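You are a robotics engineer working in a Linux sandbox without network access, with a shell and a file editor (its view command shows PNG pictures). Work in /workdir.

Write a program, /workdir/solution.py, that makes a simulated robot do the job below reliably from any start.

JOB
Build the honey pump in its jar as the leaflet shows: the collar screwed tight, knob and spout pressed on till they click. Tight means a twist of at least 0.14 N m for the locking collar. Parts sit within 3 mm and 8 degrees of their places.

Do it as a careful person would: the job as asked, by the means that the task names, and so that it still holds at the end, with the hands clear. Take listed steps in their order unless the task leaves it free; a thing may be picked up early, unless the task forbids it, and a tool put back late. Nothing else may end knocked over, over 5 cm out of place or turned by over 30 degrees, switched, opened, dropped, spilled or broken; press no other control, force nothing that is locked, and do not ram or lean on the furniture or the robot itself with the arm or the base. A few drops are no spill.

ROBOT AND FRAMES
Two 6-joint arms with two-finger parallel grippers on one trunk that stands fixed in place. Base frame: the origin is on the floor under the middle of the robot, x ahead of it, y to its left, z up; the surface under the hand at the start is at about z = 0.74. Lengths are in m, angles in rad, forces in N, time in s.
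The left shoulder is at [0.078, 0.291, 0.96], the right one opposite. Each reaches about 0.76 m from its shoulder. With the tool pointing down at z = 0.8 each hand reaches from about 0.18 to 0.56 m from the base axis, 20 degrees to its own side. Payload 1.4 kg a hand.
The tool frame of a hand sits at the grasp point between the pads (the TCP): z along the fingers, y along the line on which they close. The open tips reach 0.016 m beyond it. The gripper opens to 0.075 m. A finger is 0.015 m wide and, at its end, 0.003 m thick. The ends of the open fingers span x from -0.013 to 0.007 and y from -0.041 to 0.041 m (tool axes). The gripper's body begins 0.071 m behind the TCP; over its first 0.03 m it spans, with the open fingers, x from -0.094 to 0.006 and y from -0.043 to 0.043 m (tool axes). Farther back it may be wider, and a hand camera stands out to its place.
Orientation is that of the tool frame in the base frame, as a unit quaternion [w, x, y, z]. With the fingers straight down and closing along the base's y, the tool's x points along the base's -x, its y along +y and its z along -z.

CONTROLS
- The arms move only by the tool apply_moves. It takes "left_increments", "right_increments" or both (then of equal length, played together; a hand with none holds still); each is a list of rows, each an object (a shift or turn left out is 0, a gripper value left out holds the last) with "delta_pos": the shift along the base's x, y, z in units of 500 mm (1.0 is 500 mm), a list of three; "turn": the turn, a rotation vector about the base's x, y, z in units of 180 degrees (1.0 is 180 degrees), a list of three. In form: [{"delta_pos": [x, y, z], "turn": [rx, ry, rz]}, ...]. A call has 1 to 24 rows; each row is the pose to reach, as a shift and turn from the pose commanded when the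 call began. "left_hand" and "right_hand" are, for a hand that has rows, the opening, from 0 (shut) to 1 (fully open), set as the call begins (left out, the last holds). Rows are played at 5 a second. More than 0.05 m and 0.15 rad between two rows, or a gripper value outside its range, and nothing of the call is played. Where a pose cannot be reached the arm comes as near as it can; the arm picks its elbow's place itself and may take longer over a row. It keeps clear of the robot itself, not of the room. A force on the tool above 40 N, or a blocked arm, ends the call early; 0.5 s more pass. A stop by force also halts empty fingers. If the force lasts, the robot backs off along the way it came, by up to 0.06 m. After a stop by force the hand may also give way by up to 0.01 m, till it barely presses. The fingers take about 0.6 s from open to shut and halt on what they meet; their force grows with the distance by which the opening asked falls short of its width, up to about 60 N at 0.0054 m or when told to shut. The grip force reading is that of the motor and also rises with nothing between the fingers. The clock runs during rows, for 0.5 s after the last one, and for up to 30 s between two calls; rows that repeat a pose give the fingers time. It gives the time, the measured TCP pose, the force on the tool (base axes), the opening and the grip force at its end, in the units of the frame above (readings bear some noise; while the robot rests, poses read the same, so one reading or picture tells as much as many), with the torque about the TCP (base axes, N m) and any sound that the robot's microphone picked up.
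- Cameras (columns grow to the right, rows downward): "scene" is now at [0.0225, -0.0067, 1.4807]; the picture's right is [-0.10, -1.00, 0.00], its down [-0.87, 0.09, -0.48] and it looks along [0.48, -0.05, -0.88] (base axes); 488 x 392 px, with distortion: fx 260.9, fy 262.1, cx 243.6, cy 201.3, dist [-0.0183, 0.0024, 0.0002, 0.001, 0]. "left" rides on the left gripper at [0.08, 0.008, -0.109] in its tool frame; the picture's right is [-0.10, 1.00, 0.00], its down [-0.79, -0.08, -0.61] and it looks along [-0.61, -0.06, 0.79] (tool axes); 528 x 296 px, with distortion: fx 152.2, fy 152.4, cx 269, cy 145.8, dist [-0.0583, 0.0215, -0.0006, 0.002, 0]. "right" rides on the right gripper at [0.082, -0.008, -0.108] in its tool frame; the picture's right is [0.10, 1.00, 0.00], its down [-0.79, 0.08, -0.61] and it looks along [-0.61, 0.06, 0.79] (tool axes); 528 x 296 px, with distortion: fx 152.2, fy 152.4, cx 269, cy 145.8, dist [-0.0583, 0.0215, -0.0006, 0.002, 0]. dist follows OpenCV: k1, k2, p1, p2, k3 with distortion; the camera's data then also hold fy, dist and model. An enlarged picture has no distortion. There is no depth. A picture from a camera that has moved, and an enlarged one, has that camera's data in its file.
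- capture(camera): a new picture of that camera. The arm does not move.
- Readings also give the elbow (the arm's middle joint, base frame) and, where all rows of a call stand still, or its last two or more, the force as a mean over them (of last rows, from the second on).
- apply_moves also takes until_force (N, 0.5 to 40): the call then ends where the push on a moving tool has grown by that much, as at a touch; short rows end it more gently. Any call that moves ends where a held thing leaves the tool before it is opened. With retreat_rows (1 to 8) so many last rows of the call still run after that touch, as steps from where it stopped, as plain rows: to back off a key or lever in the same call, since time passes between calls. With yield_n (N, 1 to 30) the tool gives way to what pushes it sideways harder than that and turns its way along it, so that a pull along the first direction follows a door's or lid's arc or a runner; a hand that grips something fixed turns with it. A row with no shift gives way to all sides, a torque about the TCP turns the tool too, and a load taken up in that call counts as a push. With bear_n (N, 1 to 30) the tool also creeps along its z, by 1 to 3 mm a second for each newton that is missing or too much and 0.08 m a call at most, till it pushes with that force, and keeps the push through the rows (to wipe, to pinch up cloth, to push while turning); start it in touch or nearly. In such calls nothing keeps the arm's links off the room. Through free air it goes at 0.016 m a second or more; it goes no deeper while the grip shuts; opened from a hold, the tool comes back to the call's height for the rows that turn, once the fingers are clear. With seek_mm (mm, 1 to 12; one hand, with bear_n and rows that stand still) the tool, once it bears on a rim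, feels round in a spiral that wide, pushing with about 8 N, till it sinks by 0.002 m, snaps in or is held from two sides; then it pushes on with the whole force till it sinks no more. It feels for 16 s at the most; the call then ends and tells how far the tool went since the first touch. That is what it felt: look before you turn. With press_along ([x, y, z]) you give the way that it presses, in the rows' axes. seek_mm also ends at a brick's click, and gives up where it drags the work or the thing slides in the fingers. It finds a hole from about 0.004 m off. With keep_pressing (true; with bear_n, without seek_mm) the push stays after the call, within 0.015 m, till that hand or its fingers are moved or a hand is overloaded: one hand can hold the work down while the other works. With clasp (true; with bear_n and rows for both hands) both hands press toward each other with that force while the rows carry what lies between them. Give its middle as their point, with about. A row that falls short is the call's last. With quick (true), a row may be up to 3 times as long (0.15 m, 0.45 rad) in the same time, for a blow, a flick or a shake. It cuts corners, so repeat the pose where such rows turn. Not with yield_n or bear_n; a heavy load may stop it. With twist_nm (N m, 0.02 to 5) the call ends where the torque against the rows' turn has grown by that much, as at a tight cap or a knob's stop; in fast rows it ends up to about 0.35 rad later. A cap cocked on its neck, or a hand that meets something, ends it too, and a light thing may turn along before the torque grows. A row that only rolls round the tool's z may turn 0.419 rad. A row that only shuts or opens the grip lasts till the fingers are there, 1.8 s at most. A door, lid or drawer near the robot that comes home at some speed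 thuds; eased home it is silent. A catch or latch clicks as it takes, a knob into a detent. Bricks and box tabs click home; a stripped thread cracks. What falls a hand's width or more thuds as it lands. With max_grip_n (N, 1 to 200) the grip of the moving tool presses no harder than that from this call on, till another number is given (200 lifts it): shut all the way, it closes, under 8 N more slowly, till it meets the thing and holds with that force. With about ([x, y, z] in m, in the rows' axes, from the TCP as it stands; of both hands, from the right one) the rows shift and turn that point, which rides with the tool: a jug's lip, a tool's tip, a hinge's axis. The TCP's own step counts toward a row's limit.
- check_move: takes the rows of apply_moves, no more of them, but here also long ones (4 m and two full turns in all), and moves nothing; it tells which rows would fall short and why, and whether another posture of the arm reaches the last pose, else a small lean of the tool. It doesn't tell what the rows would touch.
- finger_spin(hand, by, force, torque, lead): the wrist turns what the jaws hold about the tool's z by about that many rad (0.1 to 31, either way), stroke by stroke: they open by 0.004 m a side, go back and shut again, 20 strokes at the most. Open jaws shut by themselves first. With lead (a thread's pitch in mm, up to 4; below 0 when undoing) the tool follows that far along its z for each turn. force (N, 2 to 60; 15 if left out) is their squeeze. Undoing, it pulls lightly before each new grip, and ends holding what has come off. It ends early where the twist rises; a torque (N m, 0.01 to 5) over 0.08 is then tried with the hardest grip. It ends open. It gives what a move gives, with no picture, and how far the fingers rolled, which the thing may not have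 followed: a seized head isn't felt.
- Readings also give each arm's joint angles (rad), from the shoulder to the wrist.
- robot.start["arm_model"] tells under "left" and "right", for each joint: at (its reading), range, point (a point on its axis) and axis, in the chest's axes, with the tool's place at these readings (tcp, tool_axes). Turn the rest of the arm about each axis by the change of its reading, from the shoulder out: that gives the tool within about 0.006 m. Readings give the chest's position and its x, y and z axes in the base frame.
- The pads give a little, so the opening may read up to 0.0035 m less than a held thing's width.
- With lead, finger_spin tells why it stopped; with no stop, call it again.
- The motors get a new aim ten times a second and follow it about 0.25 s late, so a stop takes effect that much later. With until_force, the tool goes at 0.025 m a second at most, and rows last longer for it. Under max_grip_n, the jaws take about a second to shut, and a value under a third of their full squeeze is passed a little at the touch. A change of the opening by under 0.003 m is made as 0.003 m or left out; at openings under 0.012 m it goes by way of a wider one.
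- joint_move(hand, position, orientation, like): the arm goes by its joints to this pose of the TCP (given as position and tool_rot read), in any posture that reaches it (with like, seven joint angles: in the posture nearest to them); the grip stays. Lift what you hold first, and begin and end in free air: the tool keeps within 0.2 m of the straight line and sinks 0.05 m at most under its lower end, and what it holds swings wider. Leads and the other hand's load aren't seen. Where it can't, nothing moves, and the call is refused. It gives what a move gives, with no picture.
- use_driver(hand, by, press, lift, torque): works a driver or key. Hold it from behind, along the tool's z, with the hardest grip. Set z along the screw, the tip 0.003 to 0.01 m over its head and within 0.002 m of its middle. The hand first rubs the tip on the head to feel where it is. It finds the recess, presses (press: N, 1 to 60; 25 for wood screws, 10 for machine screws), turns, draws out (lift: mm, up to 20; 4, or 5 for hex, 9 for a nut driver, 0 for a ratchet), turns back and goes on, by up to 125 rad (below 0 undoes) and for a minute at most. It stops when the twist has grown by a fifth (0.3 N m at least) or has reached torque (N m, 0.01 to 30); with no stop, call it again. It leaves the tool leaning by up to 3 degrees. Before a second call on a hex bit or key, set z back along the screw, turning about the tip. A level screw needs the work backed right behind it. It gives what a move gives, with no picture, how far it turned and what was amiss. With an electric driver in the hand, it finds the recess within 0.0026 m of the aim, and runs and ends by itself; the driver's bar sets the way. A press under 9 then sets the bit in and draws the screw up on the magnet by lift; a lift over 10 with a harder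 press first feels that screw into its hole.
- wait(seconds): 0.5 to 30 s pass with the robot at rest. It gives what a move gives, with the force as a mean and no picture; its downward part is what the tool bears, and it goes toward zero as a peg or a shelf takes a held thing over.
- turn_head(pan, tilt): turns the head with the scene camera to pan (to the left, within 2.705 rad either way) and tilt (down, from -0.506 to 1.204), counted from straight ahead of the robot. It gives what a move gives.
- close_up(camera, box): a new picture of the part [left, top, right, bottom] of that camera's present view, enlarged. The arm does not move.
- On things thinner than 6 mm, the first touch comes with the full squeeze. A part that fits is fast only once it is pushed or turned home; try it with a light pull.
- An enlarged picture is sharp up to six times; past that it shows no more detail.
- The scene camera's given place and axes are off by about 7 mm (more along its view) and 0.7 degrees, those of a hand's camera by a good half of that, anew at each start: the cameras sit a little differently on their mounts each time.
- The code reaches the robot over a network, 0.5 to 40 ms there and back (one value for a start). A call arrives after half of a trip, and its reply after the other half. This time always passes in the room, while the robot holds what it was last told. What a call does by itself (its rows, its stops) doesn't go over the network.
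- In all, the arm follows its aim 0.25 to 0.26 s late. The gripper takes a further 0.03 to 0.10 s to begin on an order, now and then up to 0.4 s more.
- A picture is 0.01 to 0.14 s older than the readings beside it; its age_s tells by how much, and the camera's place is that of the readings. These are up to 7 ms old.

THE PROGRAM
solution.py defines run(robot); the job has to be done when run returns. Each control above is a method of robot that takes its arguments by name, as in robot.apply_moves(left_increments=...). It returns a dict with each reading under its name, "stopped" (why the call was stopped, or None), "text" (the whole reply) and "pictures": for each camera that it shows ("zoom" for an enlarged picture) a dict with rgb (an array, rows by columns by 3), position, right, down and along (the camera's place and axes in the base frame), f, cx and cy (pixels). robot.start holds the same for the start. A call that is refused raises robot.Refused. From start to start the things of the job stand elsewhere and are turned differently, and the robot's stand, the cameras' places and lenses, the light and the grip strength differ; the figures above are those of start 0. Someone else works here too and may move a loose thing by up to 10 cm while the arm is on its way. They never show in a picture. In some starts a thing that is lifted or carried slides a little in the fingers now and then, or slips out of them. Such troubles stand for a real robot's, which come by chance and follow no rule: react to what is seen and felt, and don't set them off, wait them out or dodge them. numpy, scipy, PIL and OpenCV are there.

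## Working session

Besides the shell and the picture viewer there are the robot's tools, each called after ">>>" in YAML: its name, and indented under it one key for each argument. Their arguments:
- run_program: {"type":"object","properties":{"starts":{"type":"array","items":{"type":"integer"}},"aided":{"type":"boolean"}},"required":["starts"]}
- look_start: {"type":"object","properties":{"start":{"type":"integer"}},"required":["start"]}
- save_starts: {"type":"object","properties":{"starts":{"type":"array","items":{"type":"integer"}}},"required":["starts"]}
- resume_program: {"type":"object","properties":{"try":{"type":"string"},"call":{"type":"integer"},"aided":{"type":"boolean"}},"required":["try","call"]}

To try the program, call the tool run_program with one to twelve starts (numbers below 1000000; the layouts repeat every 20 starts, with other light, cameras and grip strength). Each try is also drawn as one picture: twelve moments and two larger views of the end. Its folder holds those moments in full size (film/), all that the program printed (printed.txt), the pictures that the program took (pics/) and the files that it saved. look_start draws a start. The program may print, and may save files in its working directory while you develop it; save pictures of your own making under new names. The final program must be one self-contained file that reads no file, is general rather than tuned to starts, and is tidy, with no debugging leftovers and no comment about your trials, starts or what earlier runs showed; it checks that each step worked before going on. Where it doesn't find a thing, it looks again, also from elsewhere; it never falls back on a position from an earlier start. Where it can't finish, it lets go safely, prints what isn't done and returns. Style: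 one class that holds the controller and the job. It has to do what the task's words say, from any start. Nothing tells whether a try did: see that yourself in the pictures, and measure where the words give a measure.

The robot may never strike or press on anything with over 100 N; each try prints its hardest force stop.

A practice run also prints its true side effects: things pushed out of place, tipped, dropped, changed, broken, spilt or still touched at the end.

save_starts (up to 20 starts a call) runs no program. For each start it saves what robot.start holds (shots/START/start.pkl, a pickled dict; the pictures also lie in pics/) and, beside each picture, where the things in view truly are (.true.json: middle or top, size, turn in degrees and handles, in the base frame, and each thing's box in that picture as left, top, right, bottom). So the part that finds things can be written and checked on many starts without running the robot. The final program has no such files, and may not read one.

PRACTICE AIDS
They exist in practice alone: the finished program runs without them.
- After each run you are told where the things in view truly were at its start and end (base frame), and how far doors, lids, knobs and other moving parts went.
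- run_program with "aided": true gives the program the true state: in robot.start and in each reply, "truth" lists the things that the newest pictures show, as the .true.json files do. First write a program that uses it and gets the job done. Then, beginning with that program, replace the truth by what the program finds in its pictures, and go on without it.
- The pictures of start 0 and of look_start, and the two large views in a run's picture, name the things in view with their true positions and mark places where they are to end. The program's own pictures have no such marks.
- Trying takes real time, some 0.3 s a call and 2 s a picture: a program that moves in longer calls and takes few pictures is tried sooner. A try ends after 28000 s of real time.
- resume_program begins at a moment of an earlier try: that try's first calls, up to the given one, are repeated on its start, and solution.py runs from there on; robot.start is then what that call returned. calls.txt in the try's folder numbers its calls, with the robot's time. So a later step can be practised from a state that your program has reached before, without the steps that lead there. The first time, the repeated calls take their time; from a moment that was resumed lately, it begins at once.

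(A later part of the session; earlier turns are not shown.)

```bash
cd /workdir; cat src/j_plan.py src/k_handle.py
```

```text
    # ---- planning

    def hold_costs(self, arm, frames, grips, things, lift=LIFT, spare=SPARE, approach=APPROACH):
        """What it costs an arm to be at a part in each of these poses by each grip; infinite where it can't."""
        if frames.ndim > 2 and len(frames) > 1 and frames.size * len(grips.tools) > 16 * 100000:
            return np.concatenate([self.hold_costs(arm, half, grips, things, lift, spare, approach)
                                   for half in np.array_split(frames, 2)])
        tools = frames[..., None, :, :] @ grips.tools
        costs = np.where(tools[..., 2, 2] < 0.2, 0.0, np.inf)
        openings = np.broadcast_to(grips.widths + spare, costs.shape)

        def reach(tools, _):
            return 25 * (leeway(motor_angles(arm, tools)) - 0.04)

        def room(tools, openings):
            gap = hand_room(tools, openings, things) / MM
            return np.maximum(gap - 0.5, (gap + 2.5) / 25)

        def shut_room(tools, openings):
            return 3 * finger_room(tools, openings - spare - 1 * MM, things) / MM + 5

        def elbow_room(tools, _):
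            return limb_room(true_links(arm, motor_angles(arm, tools)), things) / MM - 3

        def comfort(tools, _):
            postures = motor_angles(arm, tools) + 0.25 * arm.side * np.eye(6)[0]
            return 1 / (0.01 + postures ** 2 @ (0.5, 0.1, 0, 0, 0.15, 0.1))
        ends = [*dict.fromkeys([(0, 0), (lift, 0), (0, approach)])]
        tests = [*itertools.product((reach, room), [*ends, (lift / 2, 0)]), *itertools.product([elbow_room], ends),
                 (shut_room, (0, 0)), (comfort, (0, 0))]
        for test, (up, back) in tests:
            live = np.isfinite(costs)
            if live.any():
                margin = test(pose(up * Z) @ tools[live] @ pose(-back * Z), openings[live])
                costs[live] += np.where(margin > 0, 1 / (np.abs(margin) + 0.1), np.inf)
        return costs

    def gate_pose(self, gate):
        """The pose of a part as it begins to pass a gate."""
        upright = placed(self.kit.body.chain)[:3, :3] if self.kit.body.done else np.eye(3)
        heading = rot(rotvec(upright) * Z)
        return pose(carry(placed(gate.host.chain), gate.point) - gate.height * Z, heading)

    def rest_pose(self, part):
        """Where a part comes to rest on its seat."""
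        frame = self.gate_pose(part.seat.gates[-1])
        frame[2, 3] = part.seat.height
        return frame

    def seat_costs(self, arm, part, grips):
        """What it costs to put a part on its seat: for each depth to let go at, each turn of it and each grip."""
        gates, depths = part.seat.gates, part.seat.depths
        frames = pose(-np.outer(depths, Z))[:, None] @ self.gate_pose(gates[-1]) @ part.symmetries
        lift = self.gate_pose(gates[0])[2, 3] + HOVER - frames[0, 0, 2, 3]
        costs = self.hold_costs(arm, frames, grips, self.standing(part), lift, RELEASE)
        if part.seat.clicks:
            costs[..., length(carry(grips.tools, 8 * MM * Z)[:, :2]) > 14 * MM] = np.inf
        live = np.isfinite(costs)
        if live.any():
            postures = motor_angles(arm, (frames[:, :, None] @ grips.tools)[live])
            frames = links(postures)
            lever = length((frames[:, 6] - frames[:, 3])[:, :2, 3])
            costs[live] += 0.2 / leeway(postures) + 3 * np.tanh((lever / 0.15) ** 2) * part.seat.clicks
        return costs + 0.5 * np.arange(len(depths))[:, None, None]

    def free_spots(self, part, ups):
        """Poses in which a part can be set down on the board with one of these sides up, at the roomiest places."""
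        flat = lay_flat(part, pose(rotation=swing(ups, Z)) @ pose(-part.shape.middle))
        flat[:, 2, 3] -= headroom(part.shape, pose(0.5 * Z) @ flat)[0] - 0.5
        turns = [spin(Z, steps(0, 0 if part.round and frame[2, 2] > 0.9 else 340, 20) * DEG) @ frame for frame in flat]
        others = [item for item in self.standing(part) if item.name not in ("board", "table", "room", "trunk")]
        room = cv2.distanceTransform(1 - footprint(others, 90), cv2.DIST_L2, 5) * CELL
        places = grid(steps(-90, 90, 1), steps(-90, 90, 1), [0]) * CELL
        appeal = self.chance.normal(0, 1 * MM, len(places)) - 0.03 * length(places - (-0.1, 0, 0))
        offsets, footing = part.beads[:, :3] - part.shape.middle, (26 if part is self.kit.lid else 44) * MM
        core = part.shape.middle + unit(offsets) * np.minimum(length(offsets), footing)[:, None]
        spots = []
        for turn in np.vstack(turns):
            gaps = cv2.erode(room, footprint([thing("", part.shape, node(turn))], 25)).ravel()
            on_board = ground(places + carry(turn, core).min(0)) + ground(places + carry(turn, core).max(0)) == 0
            worth = np.where(on_board & (gaps > 9 * MM), np.minimum(gaps, 35 * MM) + appeal, -np.inf)
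            for _ in range(8):
                if np.isfinite(worth.max()):
                    spots.append(pose(places[worth.argmax()]) @ turn)
                    worth[length(places - places[worth.argmax()]) < 50 * MM] = -np.inf
        return np.reshape(spots, (-1, 4, 4))

    def detours(self, part, direct):
        """Spots to set a part down at and take it anew; the cost of finishing from each, and by each grip."""
        spots, things = self.free_spots(part, part.rests), self.standing(part)
        holds = np.array([self.hold_costs(arm, spots[:, None] @ part.symmetries, part.grips, things).min(1)
                          for arm in self.arms])
        by_grip, rolling = direct, spots[:, 2, 2] < 0.9
        for _ in range(3):
            by_spot = (holds + by_grip[:, None]).min((0, 2)) + DETOUR * (1 + rolling * part.round)
            by_grip = np.minimum(direct, (holds + by_spot[:, None]).min(1, initial=np.inf) + part.grips.costs)
        return spots, by_spot, by_grip

    def direct_costs(self, part):
        return np.array([self.seat_costs(arm, part, part.grips).min((0, 1)) for arm in self.arms]) + part.grips.costs

    def plan_strokes(self):
        """The arm, and its grip, that can turn the collar farthest at a stroke; and the collar's turns along it."""
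        tools = tool_pose(17 * MM * Z, 0, steps(-40, 50, 5) * DEG) @ pose(np.array([2, 0, -6]) * MM)
        ways = Record(tools=tools, widths=np.full(len(tools), COLLAR_WIDTH))
        turns = spin(Z, steps(360, -360, -5) * DEG)
        frames = pose(np.r_[self.rest_pose(self.kit.collar)[:2, 3], COLLAR_HOME]) @ turns
        costs = np.array([self.hold_costs(arm, frames, ways, self.standing(), 0, RELEASE) for arm in self.arms])
        for count in range(25, 4, -2):
            sums = np.lib.stride_tricks.sliding_window_view(costs, count, axis=1).sum(-1)
            if np.isfinite(sums.min()):
                side, first, k = np.unravel_index(sums.argmin(), sums.shape)
                return self.arms[side], turns[first:first + count] @ tools[k]
        raise RuntimeError("no hand can turn the collar")

    def plan_pick(self, part):
        """The best way to take a loose part.

        In a tight place the hand may come from straight above, and askew: the part then turns to the fingers.
        """
        frames, things = placed(part.chain) @ part.symmetries, self.standing(part)
        ways, picks = [], []
        for turn, along in [(SKEWS[0], True)] + [(turn, False) for turn in SKEWS]:
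            way = Record(skew=pose(8 * MM * Z, rot(turn)) @ pose(-8 * MM * Z), spare=SPARE + 20 * MM * length(turn),
                         along=along)
            askew = Record(tools=part.grips.tools @ way.skew, widths=part.grips.widths)
            costs = np.array([self.hold_costs(arm, frames, askew, things, LIFT, way.spare, APPROACH * along)
                              for arm in self.arms])
            tools, live = frames[:, None] @ askew.tools, np.isfinite(costs).any(0)
            if not along:
                live[live] = fitting(thing("", part.shape, *part.chain), tools[live],
                                     np.broadcast_to(askew.widths + way.spare, live.shape)[live], -Z)
            costs += np.where(live, 0.5 * (not along) + 12 * length(turn), np.inf)
            costs += sum(3 * (angle_between(tools[..., :3, 2], tried) < 20 * DEG) for tried in part.tried)
            ways.append(way)
            picks.append(costs)
            if np.min(picks) < 3:
                break
        onward = self.direct_costs(part)
        if (picks + onward[:, None]).min() > 1.5 * DETOUR:
            onward = self.detours(part, onward)[2]
        costs = picks + np.square(picks) / 10 + onward[:, None]
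        best = way, side, turn, k = np.unravel_index(costs.argmin(), costs.shape)
        return Record(arm=self.arms[side], grip=part.symmetries[turn] @ part.grips.tools[k], width=part.grips.widths[k],
                      cost=costs[best], risk=np.array(picks)[best], onward=onward, **vars(ways[way]))

    def plan_drag(self, part, plan):
        """The arm, the pose of its shut fingertips on a part, and a shift that betters a plan to take it; or None."""
        frame, things = placed(part.chain), self.standing(part)
        if part.name not in SQUAT or abs(frame[2, 2]) < 0.95:
            return None
        corners = carry(frame, part.shape.corners)
        heights = corners @ frame[:3, 2] * frame[2, 2]
        top = corners[heights > heights.max() - 0.5 * MM].mean(0)
        shifts = np.multiply.outer((0.04, 0.08, 0.12), hoop(1, 0, count=24)[1:]).reshape(-1, 3)
        ways = pose(np.multiply.outer(steps(0.125, 1, 0.125), shifts)) @ frame
        shifts = shifts[(clearance(pose(3 * MM * Z) @ ways, part.beads, things).min(0) > -1 * MM)
                        & (np.abs(headroom(part.shape, ways[-1]).min(0)) < 3 * MM)]
        ends = pose(shifts)[:, None] @ frame @ part.symmetries
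        picks = np.array([self.hold_costs(arm, ends, part.grips, things).min(1) for arm in self.arms])
        picks, best = (picks + plan.onward[:, None]).min((0, 2)), (plan.cost, None)
        for arm in self.arms:
            leans = grid(steps(-180, 175, 5), steps(0, 70, 5), steps(-180, 170, 10)) * DEG
            for _ in range(3):
                tips = tool_pose(top, *leans.T) @ pose(np.array([-1, 0, -16]) * MM)
                tips[:, 2, 3] += np.abs(tips[:, 2, :2]) @ (4 * MM, 4 * MM)
                costs = self.hold_costs(arm, np.eye(4), Record(tools=tips, widths=0.0), things, HOVER, 0, 0)
                few = np.argsort(costs)[:150]
                leans = np.repeat(leans[few], 30, 0) + self.chance.normal(0, 2 * DEG, (4500, 3))
            ways = pose(np.multiply.outer((0.3, 0.6, 1), shifts))
            costs = (self.hold_costs(arm, ways, Record(tools=tips[few], widths=0.0), things, HOVER, 0, 0).mean(0)
                     + costs[few] + picks[:, None])
            if costs.min(initial=np.inf) < best[0]:
                shift, k = np.unravel_index(costs.argmin(), costs.shape)
                best = costs.min(), (arm, tips[few[k]], shifts[shift])
        return best[1]

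    # ---- handling

    def pick(self, part, plan):
        """Takes hold of a part; gives the arm that has it."""
        if not np.isfinite(plan.cost):
            raise RuntimeError(f"no hand can get at the {part.name}")
        arm, grip = plan.arm, plan.grip @ plan.skew
        planned = placed(part.chain) @ grip
        part.tried.append(planned[:3, 2])
        self.set_fingers(arm, plan.width + plan.spare)
        way = planned[:3, 2] if plan.along else -Z
        self.travel(arm, pose(-APPROACH * way) @ planned)
        if not self.confirm(arm, part) or length(twist(planned, placed(part.chain) @ grip) * REACH) > 8 * MM:
            raise RuntimeError(f"the {part.name} was not where it had been")
        tool = placed(part.chain) @ grip
        # On the board's edge, the finger on the low side has to touch first, or the part is pushed off.
        sides = ground(carry(tool, np.outer((plan.width / 2, -plan.width / 2), Y) + 8 * MM * Z))
        self.close_in(arm, tool @ pose(2.5 * MM * np.sign(sides[0] - sides[1]) * Y), way)
        self.grasp(arm, plan.width, part.force)
        slip = twist(tool, arm.tool.pose) * (1, 0, 1, 0, 1, 0)
        held = node(inverse(twisted(plan.grip, slip)), 2 * MM, 3 * DEG)
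        arm.part, part.width, part.chain, part.views, part.guesses = part, arm.width, (arm.tool, held), [], []
        return arm

    def drag(self, part, plan):
        """Draws a part to a better place with the shut fingertips on top of it; tells whether there was a way."""
        way = self.plan_drag(part, plan)
        if way:
            arm, tool, shift = way
            self.set_fingers(arm, 0)
            self.travel(arm, pose(HOVER * Z) @ tool)
            self.line_up(arm, pose(4 * MM * Z) @ tool, -Z, 1.5 * MM, 15 * MM * Z)
            self.glide(arm, pose(-2 * MM * Z) @ tool, 0.1)
            arm.push = 2.0
            self.glide(arm, pose(shift - 2 * MM * Z) @ tool, 0.15)
            arm.push = 0.0
            self.glide(arm, pose(shift + HOVER * Z) @ tool)
            part.guesses = list(pose(np.outer((0, 1), shift)) @ placed(part.chain))
            part.chain, part.views, part.tried = (), [], []
        return bool(way)

    def close_in(self, arm, tool, way):
        """Brings the open fingers along a way to a grip."""
        for back, within in (0.6 * APPROACH, 2.5 * MM), (0, 1.2 * MM):
            self.glide(arm, pose(-back * way) @ tool)
            self.line_up(arm, pose(-back * way) @ tool, way, within)

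    def grasp(self, arm, width, force):
        """Shuts the fingers gently, and then firmly if they have met something of this width."""
        self.set_fingers(arm, 0, 8)
        if abs(arm.width - width) > 3.5 * MM:
            self.back_off(arm, width + SPARE)
            raise RuntimeError("the fingers missed the part")
        self.set_fingers(arm, 0, force)

    def lift(self, arm):
        """Raises the held part straight up, clear of what it stood on."""
        held, top = self.held_pose(arm), self.gate_pose(arm.part.seat.gates[0])[2, 3] + HOVER
        self.glide(arm, pose((top - held[2, 3] if on_pump(held) else LIFT) * Z) @ true_links(arm, arm.wanted)[6])

    def back_off(self, arm, opening):
        """Opens the fingers and draws the hand back along them."""
        self.set_fingers(arm, opening)
        self.glide(arm, arm.tool.pose @ pose(-APPROACH * Z))

    def let_go(self, arm):
        part, arm.part = arm.part, None
        part.chain = node(arm.tool.pose @ part.chain[1].pose, 3 * MM, 5 * DEG),
        self.back_off(arm, arm.width + RELEASE + 1 * MM)

    def held_pose(self, arm):
        return arm.tool.pose @ arm.part.chain[1].pose

    def measure(self, arm, around, radius, helpers=(), hosts=()):
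        """Places the held part in the hand, and what it is to go on, by all cameras that can see them."""
        part, held = arm.part, arm.part.chain[1]
        hands = [arm, *helpers]
        views = [view for hand in hands for view in self.look(hand, around, radius)]
        views.append(self.snap(self.scene, around, radius))
        zooms = views[1::2] + views[-1:]
        pivots = [0] if "ball" in part.name else steps(-24, 24, 2)
        slips = twist_grid(steps(-12, 12, 1.5), [0], steps(-12, 12, 1.5), [0], pivots, [0])
        pad = pose(8 * MM * Z)
        slips, doubt = pad @ twisted(np.eye(4), slips) @ inverse(pad), length(slips / np.repeat([8 * MM, 16 * DEG], 3))
        motions = arm.tool.pose @ slips @ inverse(arm.tool.pose)
        scores = sum(try_motions(view, motions, max(1.0, 0.7 * MM * view.size[1] / 2 / radius), [part.name])
                     for view in zooms)
        held.pose = held.prior = slips[(scores - 0.04 * doubt).argmax()] @ held.pose
        nodes = [held, self.scene.chain[0], *[hand.tool for hand in helpers]]
        nodes += [host.chain[0] for host in hosts if host.chain]
        names = [part.name, *LANDMARKS, *[host.name for host in hosts]]
        fit(views, nodes, np.array([1.5, 1, 0.6, 0.3, 0]) * MM, names)
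        for link in nodes[2 + len(helpers):]:
            link.prior = link.pose
        return zooms

    def attend(self, arm, point, descent):
        """Sends the free hand to watch a point from across the line of sight of this arm, which is to descend."""
        helper, own = self.other(arm), unit(point - placed(arm.chain)[:3, 3])
        lowered = [thing(item.name, item.shape, node(pose(-descent * Z)), *item.chain, margin=5 * MM)
                   for item in arm.things]

        def worth(sights):
            return np.abs(np.cross(sights[:, :3, 2], own)[:, 2]) + 0.3 * sights[:, 2, 2]
        return [helper] * self.go_to_watch(helper, point, (0.24, 0.28, 0.33, 0.4), worth, lowered)

    def tool_over(self, arm, gate, turn, height):
        """The tool's pose with the held part so high over a gate."""
        return pose(height * Z) @ self.gate_pose(gate) @ turn @ inverse(arm.part.chain[1].pose)

    def offset(self, arm, gate, turn):
        """How far the held part is from entering a gate."""
        mouth = carry(placed(gate.host.chain), gate.point)
        return carry(arm.tool.pose @ inverse(self.tool_over(arm, gate, turn, 0)), mouth) - mouth

    def align(self, arm, gate, turn, helpers):
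        """Brings the held part to just over a gate."""
        part = arm.part
        for allowed in np.array([1.2, 1.2, 1.6, 2]) * gate.within:
            mouth = carry(placed(gate.host.chain), gate.point)
            middle = (mouth + carry(self.held_pose(arm), part.shape.middle)) / 2
            self.measure(arm, middle, 0.8 * part.shape.reach + 25 * MM, helpers, [gate.host])
            miss, tool = self.offset(arm, gate, turn), self.tool_over(arm, gate, turn, 5 * MM)
            if length(miss[:2]) < allowed and miss[2] < 9 * MM:
                return
            if miss[2] > 12 * MM:
                self.glide(arm, tool)
            point = carry(inverse(self.tool_over(arm, gate, turn, 0)), carry(placed(gate.host.chain), gate.point))
            self.line_up(arm, tool, -Z, gate.within, point)
            if gate.within > 1.2 * MM:
                return

    def seek(self, arm, force=5):
        """Feels round on a rim till the held part sinks in."""
        self.send(arm, [arm.aim] * 2, bear_n=force, seek_mm=4, press_along=[0, 0, -1])

    def put(self, arm, turn, depth):
        """Lowers the held part through the gates of its seat, watched by the other hand."""
        gates = arm.part.seat.gates
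        self.travel(arm, self.tool_over(arm, gates[0], turn, HOVER))
        descent = self.held_pose(arm)[2, 3] - self.gate_pose(gates[-1])[2, 3] + depth
        helpers = self.attend(arm, carry(placed(gates[-1].host.chain), gates[-1].point).clip((-1, -1, 0.1)), descent)
        for gate in gates:
            for _ in range(4):
                self.align(arm, gate, turn, helpers)
                below = min(depth, 9 * MM)
                self.glide(arm, self.tool_over(arm, gate, turn, -below), 0.06)
                if self.offset(arm, gate, turn)[2] > 5.5 * MM - below:
                    self.seek(arm)
                if self.offset(arm, gate, turn)[2] < 5.5 * MM - below:
                    break
                self.glide(arm, self.tool_over(arm, gate, turn, 12 * MM))
            else:
                raise RuntimeError(f"the {arm.part.name} did not go in")
        if depth > below:
            self.glide(arm, self.tool_over(arm, gate, turn, -depth), 0.15)
        return helpers

    def press(self, arm):
        """Pushes the held part home, harder by steps and then rocking it, till it clicks or the arm can do no more."""
        part, gate = arm.part, arm.part.seat.gates[-1]
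        offs = length(twist(self.gate_pose(gate) @ part.symmetries, self.held_pose(arm))[:, 3:])
        turn, rocks = part.symmetries[offs.argmin()], [spin(axis, 2.5 * DEG) for axis in (Y, -Y, X, -X)]
        arm.push = 33
        while np.abs(yielding(arm, arm.wanted)).max() > MOST_YIELD:
            arm.push -= 1
        efforts = [(push, np.eye(4)) for push in range(arm.push, 7, -3)][::-1] + [(arm.push, rock) for rock in rocks]
        for push, rock in efforts:
            arm.push = push
            if self.clicked or not self.glide(arm, self.tool_over(arm, gate, rock @ turn, -part.seat.depths[0])):
                break
        arm.push = 0.0
        self.glide(arm, self.tool_over(arm, gate, turn, part.seat.height - self.gate_pose(gate)[2, 3]))
```

```bash
cd /workdir; cat src/l_job.py; cat dev/job.py; cat dev/rp.py; cat lg
```

```text
    # ---- the job

    def set_seats(self):
        """For each part: the gates that it passes, how deep it may be let go, and the height at which it rests."""
        kit, jar = self.kit, Record(name="jar", chain=())

        def gate(host, point, height, within):
            return Record(host=host, point=np.multiply(point, MM), height=height * MM, within=within * MM)

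        def seat(height, depths, *gates, clicks=False, shades=None, play=((0.8, 0.8, 3), 2.5)):
            return Record(height=height * MM, depths=np.multiply(depths, MM), gates=gates, clicks=clicks, shades=shades,
                          play=(np.multiply(play[0], MM), np.multiply(play[1], DEG)))
        barrel, outlet, rod = (kit.body, (*BARREL, 112)), (kit.body, (*OUTLET, 103.7)), (kit.plunger, (0, 0, 85))
        kit.body.seat = seat(4.3, [16], gate(jar, (0, 0, JAR_TOP), 0, 6), gate(jar, (0, 0, 18), 0, 1.5),
                             play=((0.6, 0.6, 0.05), (0.05, 0.05, 1)))
        kit.first_ball.seat = seat(20, [-4, -8], gate(*barrel, -8, 2.5), shades=(3, 13.8))
        kit.second_ball.seat = seat(20, [-4, -8], gate(*outlet, -8, 2), shades=(3, 10.7))
        kit.spring.seat = seat(28, [30, 22, 15], gate(*barrel, 0, 0.6), shades=(10.6, 13.8))
        kit.plunger.seat = seat(83, [35, 25], gate(*barrel, 0, 0.4))
        kit.lid.seat = seat(90.3, [26, 20, 14], gate(kit.body, (0, 7, 165), 0, 3), gate(kit.body, (0, 0, 112), 0, 0.6))
        kit.collar.seat = seat(100.2, [14, 10], gate(*rod, 23, 1), gate(*barrel, 0, 0.6))
        kit.ring.seat = seat(120.4, [25, 18, 12], gate(*rod, 0, 0.8))
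        kit.knob.seat = seat(158, [11], gate(*rod, 0, 0.6), clicks=True)
        kit.spout.seat = seat(108.4, [17], gate(*outlet, -16, 0.8), clicks=True)

    def holding(self, arm):
        """The grip as it now is."""
        return Record(tools=inverse(arm.part.chain[1].pose)[None], widths=np.array([arm.width]))

    def holder(self, part):
        return next((arm for arm in self.arms if arm.part is part), None)

    def set_down(self, arm, spots, costs=0.0, limit=np.inf):
        """Sets the held part down at the best of some spots, if that costs less than a limit."""
        part = arm.part
        frames = spots[:, None] @ part.symmetries
        costs = self.hold_costs(arm, frames, self.holding(arm), self.standing(part))[..., 0].T + costs
        if costs.min(initial=np.inf) >= limit:
            return False
        tool = frames[np.unravel_index(costs.T.argmin(), costs.T.shape)] @ inverse(part.chain[1].pose)
        self.travel(arm, pose(LIFT * Z) @ tool)
        self.glide(arm, pose(8 * MM * Z) @ tool)
        self.glide(arm, pose(-1 * MM * Z) @ tool, 0.06)
        if arm.tool.pose[2, 3] > tool[2, 3] + 8 * MM:
            raise RuntimeError(f"the {part.name} did not come down on the board")
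        self.let_go(arm)
        return True

    def bring(self, part):
        """Gets a part into a hand that can put it on its seat; gives the arm, the part's turn and its depth."""
        for _ in range(7):
            if not self.holder(part):
                self.locate(part)
                plan = self.plan_pick(part)
                if (plan.risk > 7 or plan.cost > 26) and self.drag(part, plan):
                    continue
                self.lift(self.pick(part, plan))
                part.tried.pop()
            arm = self.holder(part)
            self.measure(arm, carry(self.held_pose(arm), part.shape.middle), part.shape.reach + 25 * MM)
            costs = self.seat_costs(arm, part, self.holding(arm))[..., 0]
            if costs.min() > 20 and self.set_down(arm, *self.detours(part, self.direct_costs(part))[:2], costs.min()):
                continue
            if np.isfinite(costs.min()):
                depth, turn = np.unravel_index(costs.argmin(), costs.shape)
                return arm, part.symmetries[turn], part.seat.depths[depth]
        raise RuntimeError(f"no grip was found with which the {part.name} goes in")

    def peer(self, part):
        """Looks down a tube for a part: the metal that it shades is as bright as the tube's rim while it is bare."""
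        gate, rest = part.seat.gates[0], self.rest_pose(part)
        mouth, (inner, outer) = carry(placed(gate.host.chain), gate.point), part.seat.shades
        for arm in self.view_closely(mouth, (0.17, 0.2, 0.24), lambda sights: -40 * sights[:, 2, 2],
                                     squints=steps(-40, 40, 20) * DEG):
            view = self.look(arm, mouth, 30 * MM)[1]
            shaded = carry(rest, hoop(inner, 0) * MM)
            shaded = shaded[~hidden(placed(view.chain)[:3, 3], shaded, view.things, start=50 * MM)]
            self.shown = view, shaded, mouth + hoop(outer, 0) * MM
            if len(shaded):
                return colours(view, shaded).mean() < 0.32 * colours(view, self.shown[2]).mean()
        return False

    def seated(self, part, hands=()):
        """Whether the cameras show a part on its seat; one that is yet to click may stand a little proud."""
        rest = self.rest_pose(part)
        if part.seat.shades:
            part.chain = ()
            return self.peer(part)
        hands = hands or self.view_closely(carry(rest, part.shape.middle).clip((-1, -1, 0.1)), (0.2, 0.25, 0.3),
                                           lambda sights: -np.abs(sights[:, 2, 2] + 0.6))
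        if not self.watch(part, rest, hands):
            return False
        proud = 2 * (part.seat.clicks and not self.clicked)
        off = twist(rest, placed(part.chain)) / np.r_[np.array([3, 3, 3 + proud]) * MM, np.array([6, 6, 5]) * DEG]
        return np.abs(off[:5 if part.round else 6]).max() < 1

    def leave(self, arm, helpers=()):
        """Leaves the held part on its seat, pressed if it clicks, and sees that it is there."""
        part = arm.part
        if part.seat.clicks:
            self.press(arm)
        self.let_go(arm)
        if not self.seated(part, [arm, *helpers]):
            raise RuntimeError(f"the {part.name} is not home")

    def install(self, part):
        """Puts a part on its seat; if it doesn't click by the grip that brought it, it is gripped anew."""
        elsewhere = not part.offered or self.holder(part) or (part.chain and not on_pump(placed(part.chain)))
        if elsewhere or not self.seated(part):
            arm, turn, depth = self.bring(part)
            self.clicked, part.offered = False, True
            self.follow_kit()
            self.leave(arm, self.put(arm, turn, depth))
        if part.seat.clicks and not self.clicked:
            self.leave(self.pick(part, self.plan_pick(part)))
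            if not self.clicked:
                raise RuntimeError(f"the {part.name} has not clicked")
        part.done = True

    def turn_collar(self, arm, stroke, pace, force, most):
        """One stroke and the way back with open fingers; gives the twist at its end, infinite if it was stopped."""
        self.grasp(arm, COLLAR_WIDTH, force)
        arm.push = 4.0
        free = self.drive(arm, stroke[::2], pace, twist_nm=most)
        felt = self.reply[arm.name + "_ft_torque"][2] if free else np.inf
        arm.push = 0.0
        self.set_fingers(arm, COLLAR_WIDTH + RELEASE)
        reached = length(stroke - arm.angles).argmin()
        self.drive(arm, [*stroke[reached:0:-2], stroke[0]])
        return felt

    def tighten(self, collar):
        """Screws the collar down; once it resists, it has to stand a slow turn with a hard grip as well."""
        arm, grips = self.plan_strokes()
        self.set_fingers(arm, COLLAR_WIDTH + RELEASE)
        home = pose(np.r_[self.rest_pose(collar)[:2, 3], COLLAR_HOME])
        self.travel(arm, home @ grips[0] @ pose(-APPROACH * Z))
        self.look(arm, home[:3, 3], 50 * MM)
        self.close_in(arm, home @ grips[0], grips[0, :3, 2])
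        stroke = np.array([motor_angles(arm, home @ grip) for grip in grips])
        for _ in range(350 // len(stroke)):
            if (self.turn_collar(arm, stroke, 0.9, 28, 0.2) > 0.6 * TIGHT
                    and self.turn_collar(arm, stroke[:9], 0.25, 45, TIGHT) > TIGHT):
                break
        else:
            raise RuntimeError("the collar does not come tight")
        self.back_off(arm, COLLAR_WIDTH + RELEASE)
        collar.seat.height = COLLAR_HOME
        if not self.seated(collar):
            raise RuntimeError("the collar is tight, but not down on the lid")

    def stand_down(self):
        """Clears the hands from the work; what they hold is set down on the board."""
        for arm in self.arms:
            arm.push = 0.0
            with contextlib.suppress(*self.troubles):
                close = self.gaps(arm, arm.angles[None], self.standing())[0] < 12 * MM
                if arm.part:
                    if close:
                        self.lift(arm)
                    self.set_down(arm, self.free_spots(arm.part, arm.part.rests))
                elif close:
                    self.back_off(arm, arm.width + RELEASE)
        for arm in self.arms:
            with contextlib.suppress(*self.troubles):
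                self.park(arm)

    def persist(self, step, *arguments):
        """Tries a step till it works; tells whether it did."""
        for _ in range(ATTEMPTS):
            try:
                if self.scene.chain and step != self.find_kit:
                    self.follow_kit()
                step(*arguments)
                return True
            except self.troubles as trouble:
                print(f"Trouble: {trouble}.")
                self.stand_down()
        return False

    def build(self):
        tasks = [("find the kit", self.find_kit), ("find the parts", self.find_parts)]
        for part in self.parts:
            tasks.append((f"fit the {part.name}", self.install, part))
            if part is self.kit.collar:
                tasks.append(("tighten the collar", self.tighten, part))
        while tasks and self.persist(*tasks[0][1:]):
            tasks.pop(0)
        self.stand_down()
        print("Not done: " + ", ".join(task[0] for task in tasks) if tasks else "The pump is built.")


def run(robot):
    HoneyPump(robot).build()
"""dev harness: logs the methods, saves overlays and states"""
import sys; sys.path.insert(0,'/workdir/dev')
from kit import *
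import kit
SHOTS=[]; LOG=[None]
def truth_err(J,part):
    T=truth_of(J.layout); n=part.name.split()[-1]
    if n not in T or n=='ball' or 'jar' not in T or not part.chain: return ''
    o=np.array(T['jar']['centre'])*(1,1,0)+(0,0,.754); F=placed(part.chain)
    tilt=angle_between(F[:3,2],Z)/DEG; tt=T[n].get('tilt',0)
    if n in('ring','spring'): tilt=min(tilt,180-tilt); tt=min(tt,180-tt)
    return '%.1f/%.0f'%(length(carry(F,part.shape.middle)+o-T[n]['centre'])/MM,tilt-tt)
def layout_of(): return int(os.getcwd().split('start')[-1].split('_')[0])%20
class Slim(pickle.Pickler):
    def persistent_id(s,o): return 'T' if isinstance(o,np.ndarray) and o.dtype==np.float32 and o.ndim==3 and o.shape[2]==3 and o.shape[0]>200 else None
class Fat(pickle.Unpickler):
    def persistent_load(s,pid): return None
def load(path):
    J,n=Fat(open('/workdir/runs/'+path+'.pkl','rb')).load(); T={}
    for p in J.parts:
        for v in p.views:
            if v.tensor is None:
                if id(v.rgb) not in T: T[id(v.rgb)]=make_view(dict(rgb=v.rgb,f=1,cx=0,cy=0,position=Z,right=X,down=Y,along=Z)).tensor
                v.tensor=T[id(v.rgb)]
    return J,n
def save_state(J,name):
    r,t=J.robot,J.troubles; J.robot=J.troubles=J.shown=None
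    with open(name+'.pkl','wb') as f: Slim(f).dump((J,r.n))
    J.robot,J.troubles=r,t; P(f'== state {name} at call {r.n}')
def desc(t): return 'tilt %.0f head %.0f'%(angle_between(t[:3,2],-Z)/DEG,np.arctan2(t[1,2],t[0,2])/DEG)
def P(*a): print(*a,flush=True,file=LOG[0] or sys.stdout)
def where(part):
    if not part.chain: return 'nowhere'
    F=placed(part.chain); return f"{(F[:3,3]/MM).round(1)} {(rotvec(F[:3,:3])/DEG).round(1) if not part.round else (F[:3,2]).round(2)}"
class Job(HoneyPump):
    verbose=1
    def tag(s): return f'[{s.robot.n}]'
    def shot(s,views,text,names=None):
        for k,v in enumerate(views):
            im=draw(v,1,rad=.55,text=f'{s.robot.n} {text}' if not k else '',names=names)
            views[k]=v; SHOTS.append(cv2.resize(im,(round(im.shape[1]*296/im.shape[0]),296)))
        os.makedirs('s',exist_ok=True); cv2.imwrite(f's/{s.robot.n:04d}.jpg',np.hstack(SHOTS),[1,90]); SHOTS.clear()
    def take(s,reply):
        super().take(reply)
        extra=[l[:170] for l in reply['text'].split('\n') if not l.startswith(('time_s','left_','right_','chest','head pan','left joints','right joints','stops so far'))]
        if extra: P(s.tag(),'!!',extra,[a.angles.round(2) for a in s.arms] if 'reach' in reply['text'] else '')
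    def persist(s,step,*a):
        name=step.__name__+('_'+a[0].name.replace(' ','_') if a else ''); s.finished=getattr(s,'finished',[])
        if name in s.finished: return True
        def logged(*a):
            try: step(*a)
            except Exception as e:
                tb=traceback.extract_tb(e.__traceback__)
                P(s.tag(),'TROUBLE',name,repr(e)[:200],' < '.join(f.name for f in tb[::-1] if f.filename.endswith('core.py')))
                if not isinstance(e,RuntimeError): P(traceback.format_exc())
                s.trouble_count=getattr(s,'trouble_count',0)+1
                if s.trouble_count>s.most_troubles: raise KeyError('too many troubles')
                raise
        ok=super().persist(logged,*a)
        P(s.tag(),'DONE' if ok else 'FAILED',name,'t=%.0f'%s.reply['time_s'])
        if ok:
            s.finished.append(name)
            if name!='find_kit': save_state(s,name.replace('install_',''))
        return ok
    def survey(s,gaze,views):
        V=super().survey(gaze,views)
        P(s.tag(),'survey',' | '.join(f'{p.name[:4]} {p.score:.2f} {truth_err(s,p)}' for p in s.parts if not p.done and len(p.chain)<2))
        mont([draw(v,1,rad=.6) for v in V[-8:]],f'survey{s.robot.n}.png',4,1); return V
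    def confirm(s,arm,part,afresh=False):
        was=placed(part.chain); r=super().confirm(arm,part,afresh)
        if on_pump(was): return r
        P(s.tag(),'confirm',part.name,arm.name,'%.2f'%part.score,'agree %.2f'%agreement(showing(part.views[-1:],part,*(part.chain or (node(was),))),part.name)[0],truth_err(s,part),mm(twist(was,placed(part.chain))) if r else 'GONE')
        s.shot(showing(part.views[-1:],part,*(part.chain or (node(was),))),f'{part.name} {part.score:.2f}'); return r
    def plan_pick(s,part):
        t=time.process_time(); r=super().plan_pick(part); P(s.tag(),'plan',part.name,r.arm.name,np.round([r.cost,r.risk],2),'w %.1f'%(r.width/MM),desc(placed(part.chain)@r.grip@r.skew),'SKEW%.0f'%(length(rotvec(r.skew[:3,:3]))/DEG)*bool(not r.along),'at',where(part),'%.0fs'%(time.process_time()-t)); return r
    def plan_drag(s,part,limit):
        t=time.process_time(); r=super().plan_drag(part,limit); P(s.tag(),'plan_drag',r and (r[0].name,desc(r[1]),(r[2]/MM).round()),'%.0fs'%(time.process_time()-t)); return r
    def set_down(s,arm,*a):
        part=arm.part; r=super().set_down(arm,*a); P(s.tag(),'set_down',r,where(part),a[2:]); return r
    def put(s,arm,turn,depth):
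        P(s.tag(),'put',arm.part.name,arm.name,desc(s.tool_over(arm,arm.part.seat.gates[0],turn,0)),depth/MM,'cost %.1f'%s.seat_costs(arm,arm.part,s.holding(arm)).min())
        h=super().put(arm,turn,depth); P(s.tag(),'  in, offset',(s.offset(arm,arm.part.seat.gates[-1],turn)/MM).round(1),'helpers',len(h)); return h
    def line_up(s,arm,tool,direction,within,point=(0,0,0)):
        e=lambda: ((carry(arm.tool.pose,point)-carry(tool,point))/MM).round(1)
        n=s.robot.n; m0=e()
        try: super().line_up(arm,tool,direction,within,point)
        finally:
            if s.verbose and s.robot.n>n: P(s.tag(),'  line_up',s.robot.n-n,m0,'->',e())
    def watch(s,part,frame,hands):
        r=super().watch(part,frame,hands); V=s.shown
        P(s.tag(),'watch',part.name,'%.2f'%part.score,where(part),np.round([agreement([v],part.name)[0] for v in V],2)); s.shot(V,'watch '+part.name); return r
    def peer(s,part):
        s.shown=None; r=super().peer(part)
        if s.shown:
            v,a,b=s.shown; B=colours(v,b).mean(1); A=colours(v,a).mean(1) if len(a) else np.zeros(1)
            P(s.tag(),'peer',part.name,r,'n',len(a),'spot %.0f rim %.0f/%.0f ratio %.2f'%(A.mean(),B.mean(),np.median(B),A.mean()/B.mean()),'eye',(placed(v.chain)[:3,3]/MM).round())
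            s.shot([v],'peer '+part.name,names=['x']); pickle.dump((slim(v),a,b),open(f'peer{s.robot.n}_{part.name[:2]}_{int(part.offered)}.pk','wb'))
        else: P(s.tag(),'peer',part.name,'NO POSTURE')
        return r
    def install(s,part):
        if part.seat.shades and not part.offered and s.references: s.peer(part)
        super().install(part)
    def look(s,arm,around,radius):
        was=arm.tool.pose; sd=np.sqrt(np.diag(np.linalg.inv(arm.tool.weight))); V=super().look(arm,around,radius)
        d=twist(was,arm.tool.pose); a=[kit_agreement([v]) for v in V]; n=sum(agreement(V[:1],k)[1] for k in LANDMARKS)
        if s.verbose>1 or a[0]<.4 or length(d[:3])>5*MM: P(s.tag(),'  look',arm.name,desc(was),'moved',mm(d),'sd %.1f %.2f'%(length(sd[:3])/MM,length(sd[3:])/DEG),'kit %.2f %.2f n %d'%(*a,n),arm.angles.round(2))
        return V
    def follow_kit(s):
        was=s.scene.chain[0]; super().follow_kit()
        if s.scene.chain[0] is not was: P(s.tag(),'KIT MOVED',mm(twist(np.eye(4),s.scene.chain[0].prior@inverse(was.prior))))
    def find_route(s,arm,goal,strays,margin):
        t=time.process_time(); r=super().find_route(arm,goal,strays,margin); t=time.process_time()-t
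        if strays: P(s.tag(),'   route',arm.name,margin,r is not None,'%.1fs'%t,arm.angles.round(2),goal.round(2),(s.gaps(arm,np.array([arm.angles,goal]),s.standing())/MM).round())
        return r
    def turn_collar(s,arm,stroke,*a):
        v,s.verbose=s.verbose,0
        try: r=super().turn_collar(arm,stroke,*a)
        finally: s.verbose=v
        P(s.tag(),'  stroke',arm.name,len(stroke),r); return r
    def glide(s,arm,tool,*a,**k):
        r=super().glide(arm,tool,*a,**k)
        if s.verbose>1 or not r or arm.push: P(s.tag(),'  glide',arm.push,((arm.tool.pose-tool)[:3,3]/MM).round(1),'F',s.reply[arm.name+'_wrist_force'],s.reply[arm.name+'_ft_torque'])
        return r
    def grasp(s,arm,width,force):
        try: super().grasp(arm,width,force)
        finally:
            if s.verbose: P(s.tag(),'  grasp %.1f -> %.1f  %.0fN'%(width/MM,arm.width/MM,s.reply[arm.name+'_grasp_force']))
    def measure(s,arm,around,radius,helpers=(),hosts=()):
        held=arm.part.chain[1]; was=held.pose; F0=s.held_pose(arm); H=[placed(h.chain) for h in hosts]; V=super().measure(arm,around,radius,helpers,hosts)
        d=held.pose@inverse(was); F=s.held_pose(arm)
        P(s.tag(),'measure',arm.part.name,'slip',mm(twist(np.eye(4),d)),'at',(F[:3,3]/MM).round(1),(F[:2,2]/DEG).round(1),'agree',np.round([agreement([v],arm.part.name)[0] for v in V],2),*[f'host {where(h)}' for h in hosts if h.chain])
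        s.shot(V,'measure '+arm.part.name); return V
def resume(robot,path):
    spy=Spy(robot); J,spy.n=load(path); J.robot=spy; J.troubles=RuntimeError,ValueError,robot.Refused
    refresh(J); J.reply=robot.start; return spy,J
def refresh(J):
    for p,q in zip(J.parts,kit_parts()):
        for k,v in vars(q).items():
            if k not in('chain','views','done','guesses','offered','tried') or not hasattr(p,k): setattr(p,k,v)
    J.set_seats(); J.trouble_count=0
def offline(path):
    J,n=load(path); J.robot=Record(n=n); refresh(J); return J
def near(J,arm,q,w=None,within=.06):
    f=true_links(arm,q); w=arm.width if w is None else w
    for it in J.standing():
        it=Record(**{**vars(it),'margin':0})
        r=[min(clearance(f[6]@pose(s*w/2*Y),FINGER_BEADS[s],[it],.1) for s in(-1,1)),clearance(f[6],PALM_BEADS,[it],.1)]+[clearance(f[k],b,[it],.1) for k,b in LIMB_BEADS.items()]
        if min(r)<within: print('   ',it.name,(np.array(r)/MM).round())
def play(robot,state=None,references=False,most=6,verbose=1,last=1e9):
    t0=time.time(); LOG[0]=open('log.txt','w')
    if state: spy,J=resume(robot,state)
    else: spy=Spy(robot); J=Job(spy); J.layout=layout_of()
    spy.last=last
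    if not isinstance(robot,Replay): spy.record()
    J.references,J.most_troubles,J.verbose=references,most,verbose
    try: J.build()
    except Exception as e: P(traceback.format_exc()); print('CRASH',repr(e))
    import resource; print('real %.0f cpu %.0f mem %.0f'%(time.time()-t0,time.process_time(),resource.getrusage(0).ru_maxrss/1e3))
"""replays a run's tape offline"""
import sys; sys.path.insert(0,'/workdir/dev')
from job import *
import job
def replay(run,cls=Job,state=None,call=0,last=1e9,verbose=1,log='/tmp/rp/log.txt'):
    os.makedirs('/tmp/rp',exist_ok=True); os.chdir('/tmp/rp'); LOG[0]=open(log,'w') if log else None
    if state:
        J,n=load(f'{run}/{state}'); spy=Spy(Replay(run,n)); spy.n=n; J.robot=spy; J.troubles=RuntimeError,ValueError; refresh(J); J.__class__=cls
    else: spy=Spy(Replay(run)); J=cls(spy); J.layout=int(run.split('start')[1].split('_')[0])%20
    spy.last=last; J.references,J.most_troubles,J.verbose=False,99,verbose
    try: J.build()
    except (KeyError,StopIteration) as e: print('end',spy.n,repr(e))
    return J
#!/bin/bash
# lg RUN from to : log lines between two calls
awk -v a=$2 -v b=$3 '/^\[[0-9]+\]/{n=substr($1,2,length($1)-2)+0} n>=a&&n<=b' runs/$1/log.txt | grep -v "stops so far: [0-9]*'\] $\|== state\|^  \|^$" | sed 's/  */ /g; s/\[ /[/g; s/ \]/]/g' | cut -c1-${4:-190}
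```

```bash
cd /workdir; ./lg 054_start66 0 9999 200 | grep -n "" | awk 'NR>0' | grep -v "line_up\|grasp" | sed -n '1,400p' | grep -i "trouble\|DONE\|plan\|set_down\|spout\|!!" | cut -c1-220 | tail -90
```

```text
77:[353] plan lid right [4.32 0.72] w 48.8 tilt 45 head 40 at [-4.5 -184.6 0.] [-0. 0. 40.3] 0s
93:[420] DONE install_lid t=563
95:[428] plan collar left [inf inf] w 42.3 tilt 134 head 11 at [223.8 -177. 0.8] [0.7 0.13 0.7] 11s
96:[428] plan_drag None 0s
97:[428] TROUBLE install_collar RuntimeError('no hand can get at the collar') pick < bring < install
101:[460] plan collar right [23.62 8.85] w 42.3 tilt 25 head 47 SKEW25 at [86.3 -56.6 0.] [-0. 0. 1.] 9s
102:[460] plan_drag ('right', 'tilt 55 head 65', array([-0., -120., 0.])) 3s
107:[493] plan collar right [23.54 8.7] w 42.3 tilt 25 head 53 SKEW25 at [86.1 -59.5 0.] [-0. 0. 1.] 11s
108:[493] plan_drag ('right', 'tilt 60 head 66', array([-0., -120., 0.])) 4s
113:[524] plan collar right [9.23 5.13] w 42.3 tilt 39 head 83 SKEW14 at [81.9 -84.1 0.] [0. 0. 1.] 10s
131:[597] DONE install_collar t=861
142:[677] !! ['stopped in row 4 (right hand): the torque grew by the amount asked; the commanded pose is now the measured one'] 
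145:[686] DONE tighten_collar t=1062
147:[693] plan ring right [3.13 1.14] w 23.6 tilt 30 head 20 at [-92.2 -130.7 -0.] [0. 0. 1.] 1s
157:[732] DONE install_ring t=1103
159:[740] plan knob right [3.4 0.88] w 38.0 tilt 23 head 54 at [-139.4 62.8 0.] [-0. -0. 1.] 1s
175:[790] !! ['heard: snap'] 
178:[798] DONE install_knob t=1161
179:[806] confirm spout right 0.35 agree 0.73 2.2/-1 [0.3 -0.9 -0.1 -1.2 -0. -0.]
180:[806] plan spout right [12.41 0.87] w 25.0 tilt 22 head -70 at [-178.2 -120.9 6.] [-76. -103.8 77.8] 15s
181:[810] confirm spout right 0.29 agree 0.66 2.1/-1 [-0. -0.1 0. -0. -0.1 -0.3]
183:[818] measure spout slip [3. 0.2 -0.9 -2. -0. -0.4] at [-177.4 -120.3 54.2] [-47.2 -23.9] agree [0.72 0.68]
184:[823] set_down True [-130.2 -138.4 13.7] [-31.8 94.4 -130.7] (np.float64(inf),)
185:[826] confirm spout right 0.35 agree 0.72 87.5/-8 [-0.9 -0.1 6.7 -31.3 -1.2 8.6]
186:[826] plan spout right [12.33 0.86] w 25.0 tilt 0 head 117 at [-126.3 -143.6 15.6] [-30.9 127.5 -97.6] 16s
187:[830] confirm spout right 0.28 agree 0.67 87.3/-8 [0.3 0. -0.1 -0. 0.1 0.]
189:[838] measure spout slip [0.4 -0.1 -0.7 -0.3 0.4 -1.3] at [-126.1 -144.5 62.1] [25.9 -48.8] agree [0.76 0.69]
190:[843] set_down True [-151.2 -151.6 11.9] [-55.4 69. -99.7] (np.float64(inf),)
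191:[846] confirm spout right 0.44 agree 0.80 63.8/-8 [3.1 -0.3 11.3 -29.8 -3.5 8.5]
192:[846] plan spout right [11.06 1.61] w 25.0 tilt 21 head -154 at [-142.3 -158.3 15.6] [-67.6 96.6 -74.] 16s
193:[850] confirm spout right 0.29 agree 0.63 63.6/-8 [0.2 -0. 0. 0. -0.2 -0.1]
195:[855] !! ['stopped in row 6 (right hand): the held thing left the tool; the commanded pose is now the measured one'] 
196:[856] TROUBLE install_spout RuntimeError('the spout slipped out of the fingers') send < drive < glide < lift < bring < install
198:[884] confirm spout right 0.23 agree 0.75 49.8/-17 [-0.1 -0.8 -0.4 -0.3 0. -0.2]
199:[884] plan spout right [12.08 0.76] w 25.0 tilt 10 head -48 at [-162.2 -154.9 13.7] [-61.9 91.6 -87.] 15s
200:[888] confirm spout right 0.38 agree 0.76 49.9/-18 [-0.1 0.4 0. 0.2 -0.1 0.3]
202:[896] measure spout slip [1.8 -0.2 -0.8 0.3 -2. -1.1] at [-161.8 -155.3 60.9] [51.9 -24.] agree [0.74 0.81]
203:[897] !! ['stopped in row 4 (right hand): the held thing left the tool; the commanded pose is now the measured one'] 
204:[898] TROUBLE install_spout RuntimeError('the spout slipped out of the fingers') send < drive < follow < travel < set_down < bring < install
206:[926] confirm spout right 0.22 agree 0.72 63.6/-30 [-0.1 0.3 0.4 -1.5 -1.5 -1.]
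207:[926] plan spout right [30.27 1.54] w 25.0 tilt 37 head 93 at [-202.1 -115.6 -2.5] [16.3 -116.1 -131.6] 15s
208:[926] plan_drag None 0s
209:[930] confirm spout right 0.24 agree 0.67 63.2/-28 [0.1 0.2 -0.1 1.5 -0.3 -1.3]
212:[939] measure spout slip [-1.6 0.8 1.7 4.4 5.4 -1.] at [-201.4 -114.2 44.7] [-8. 56.7] agree [0.74 0.54]
213:[945] set_down True [25.6 236.6 11.5] [44.8 83.3 114.6] (np.float64(inf),)
214:[950] confirm spout left 0.37 agree 0.76 452.8/-8 [2.5 1.4 9.1 29.4 -2.8 -8.]
215:[950] plan spout left [32.06 1.06] w 25.0 tilt 14 head -47 at [30.3 243.9 15.5] [51.3 112.6 86.2] 16s
216:[950] plan_drag None 0s
217:[954] confirm spout left 0.24 agree 0.62 452.8/-8 [1. -0.1 -0.4 -0. 0.1 -0.]
220:[963] measure spout slip [0.9 0.2 -1.6 0.2 0.2 0.4] at [23.4 245.3 55.8] [41.5 36.3] agree [0.76 0.72]
221:[968] set_down True [30.6 207.8 13.] [44.7 82.5 114.7] (np.float64(inf),)
222:[971] confirm spout left 0.39 agree 0.72 432.5/-8 [3.1 -0.6 9.9 30. -2.9 -8.1]
223:[971] plan spout left [32.19 1.12] w 25.0 tilt 14 head -48 at [35.7 216.5 15.5] [51.6 112.3 86.] 15s
224:[971] plan_drag None 0s
225:[975] confirm spout left 0.28 agree 0.67 432.2/-8 [-0.1 -0.1 -0.3 0. -0.1 0.]
228:[982] !! ['stopped in row 6 (left hand): the held thing left the tool; the commanded pose is now the measured one'] 
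229:[983] TROUBLE install_spout RuntimeError('the spout slipped out of the fingers') send < drive < glide < lift < bring < install
231:[1011] confirm spout left 0.35 agree 0.71 396.2/-8 [-0. 0. 0.1 0. -0.2 0.1]
232:[1011] plan spout left [36.31 0.84] w 25.0 tilt 37 head 27 at [9.5 200.7 15.5] [62.3 102.3 78.4] 15s
233:[1011] plan_drag None 0s
234:[1015] confirm spout left 0.27 agree 0.52 396.2/-8 [0.1 -0. -0.1 -0. -0.1 0.]
236:[1023] measure spout slip [-1.1 -0. -0.7 -0.7 0.1 -0.6] at [4.9 201.9 56.] [48.3 26.3] agree [0.77 0.61]
237:[1023] set_down False [10.8 198.9 16.7] [61.5 103.1 78.5] (np.float64(inf),)
238:[1026] measure spout slip [0.3 0.2 -0.6 -0.1 0.2 -0.2] at [5.6 201.6 58.3] [48.2 26.5] agree [0.74 0.54]
239:[1031] set_down True [77. 252.9 17.1] [104.1 18.3 14.2] (np.float64(inf),)
240:[1034] confirm spout left 0.27 agree 0.71 446.8/-8 [-0.3 -1.2 1.9 -0.2 -0.4 -0.1]
241:[1034] plan spout left [inf 7.95] w 25.0 tilt 75 head -70 at [77.2 251.4 15.5] [103.9 18.1 13.8] 15s
242:[1034] plan_drag None 0s
243:[1034] TROUBLE install_spout RuntimeError('no hand can get at the spout') pick < bring < install
244:[1042] confirm spout left 0.33 agree 0.75 446.4/-8 [0. 0.2 0.9 0. -0.4 0.1]
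245:[1042] plan spout left [36.72 0.98] w 25.0 tilt 45 head -71 at [77.6 250.5 15.5] [104. 17.7 13.5] 15s
246:[1042] plan_drag None 0s
247:[1046] confirm spout left 0.22 agree 0.58 446.5/-8 [-0.3 -0.1 -0.3 -0. -0.2 0.1]
249:[1054] measure spout slip [-1.8 -0. 0.1 0.9 0.6 1.2] at [73.1 251.7 52.9] [16.5 -52.4] agree [0.7 0.67]
250:[1054] set_down False [80.1 250.4 16.7] [104.8 15.9 12.9] (np.float64(inf),)
251:[1057] measure spout slip [0.2 0.2 -0.5 -0.4 -0.5 -0.2] at [74. 251.3 54.6] [17.1 -52.4] agree [0.72 0.7]
252:[1057] set_down False [80.2 250.8 16.9] [104.4 16.1 13.4] (np.float64(inf),)
253:[1060] measure spout slip [0.3 0.1 -0.6 -0.2 -1.4 -0.3] at [74.5 251.1 55.9] [17.6 -52.6] agree [0.68 0.64]
254:[1060] set_down False [80.1 251.4 17.2] [103. 16.2 13.7] (np.float64(inf),)
255:[1063] measure spout slip [0.1 0.1 -0.4 -0.4 -1.1 0.1] at [74.9 250.9 57.] [18. -52.8] agree [0.63 0.6]
256:[1063] set_down False [80.1 251.7 17.4] [101.9 16. 14.3] (np.float64(inf),)
257:[1066] measure spout slip [0. -0.1 0.5 0.6 2. -0.9] at [75.2 250.4 57.4] [17.9 -52.3] agree [0.7 0.48]
258:[1066] set_down False [80. 251.4 17.1] [103.7 17.3 13.3] (np.float64(inf),)
259:[1069] measure spout slip [-0.2 -0.2 0.4 0.2 0.7 -0.3] at [75.3 249.7 58.] [17.8 -52.2] agree [0.71 0.4]
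260:[1069] set_down False [80. 251. 16.9] [104.3 17.7 12.9] (np.float64(inf),)
261:[1072] measure spout slip [-0.1 -0.1 0.2 -0.4 -0.3 0.2] at [75.5 249.4 58.5] [18. -52.2] agree [0.74 0.41]
262:[1072] set_down False [80. 250.8 16.8] [104.1 17.5 13.3] (np.float64(inf),)
263:[1072] TROUBLE install_spout RuntimeError('no grip was found with which the spout goes in') bring < install
265:RuntimeError: no grip was found with which the spout goes in
268:KeyError: 'too many troubles'
```

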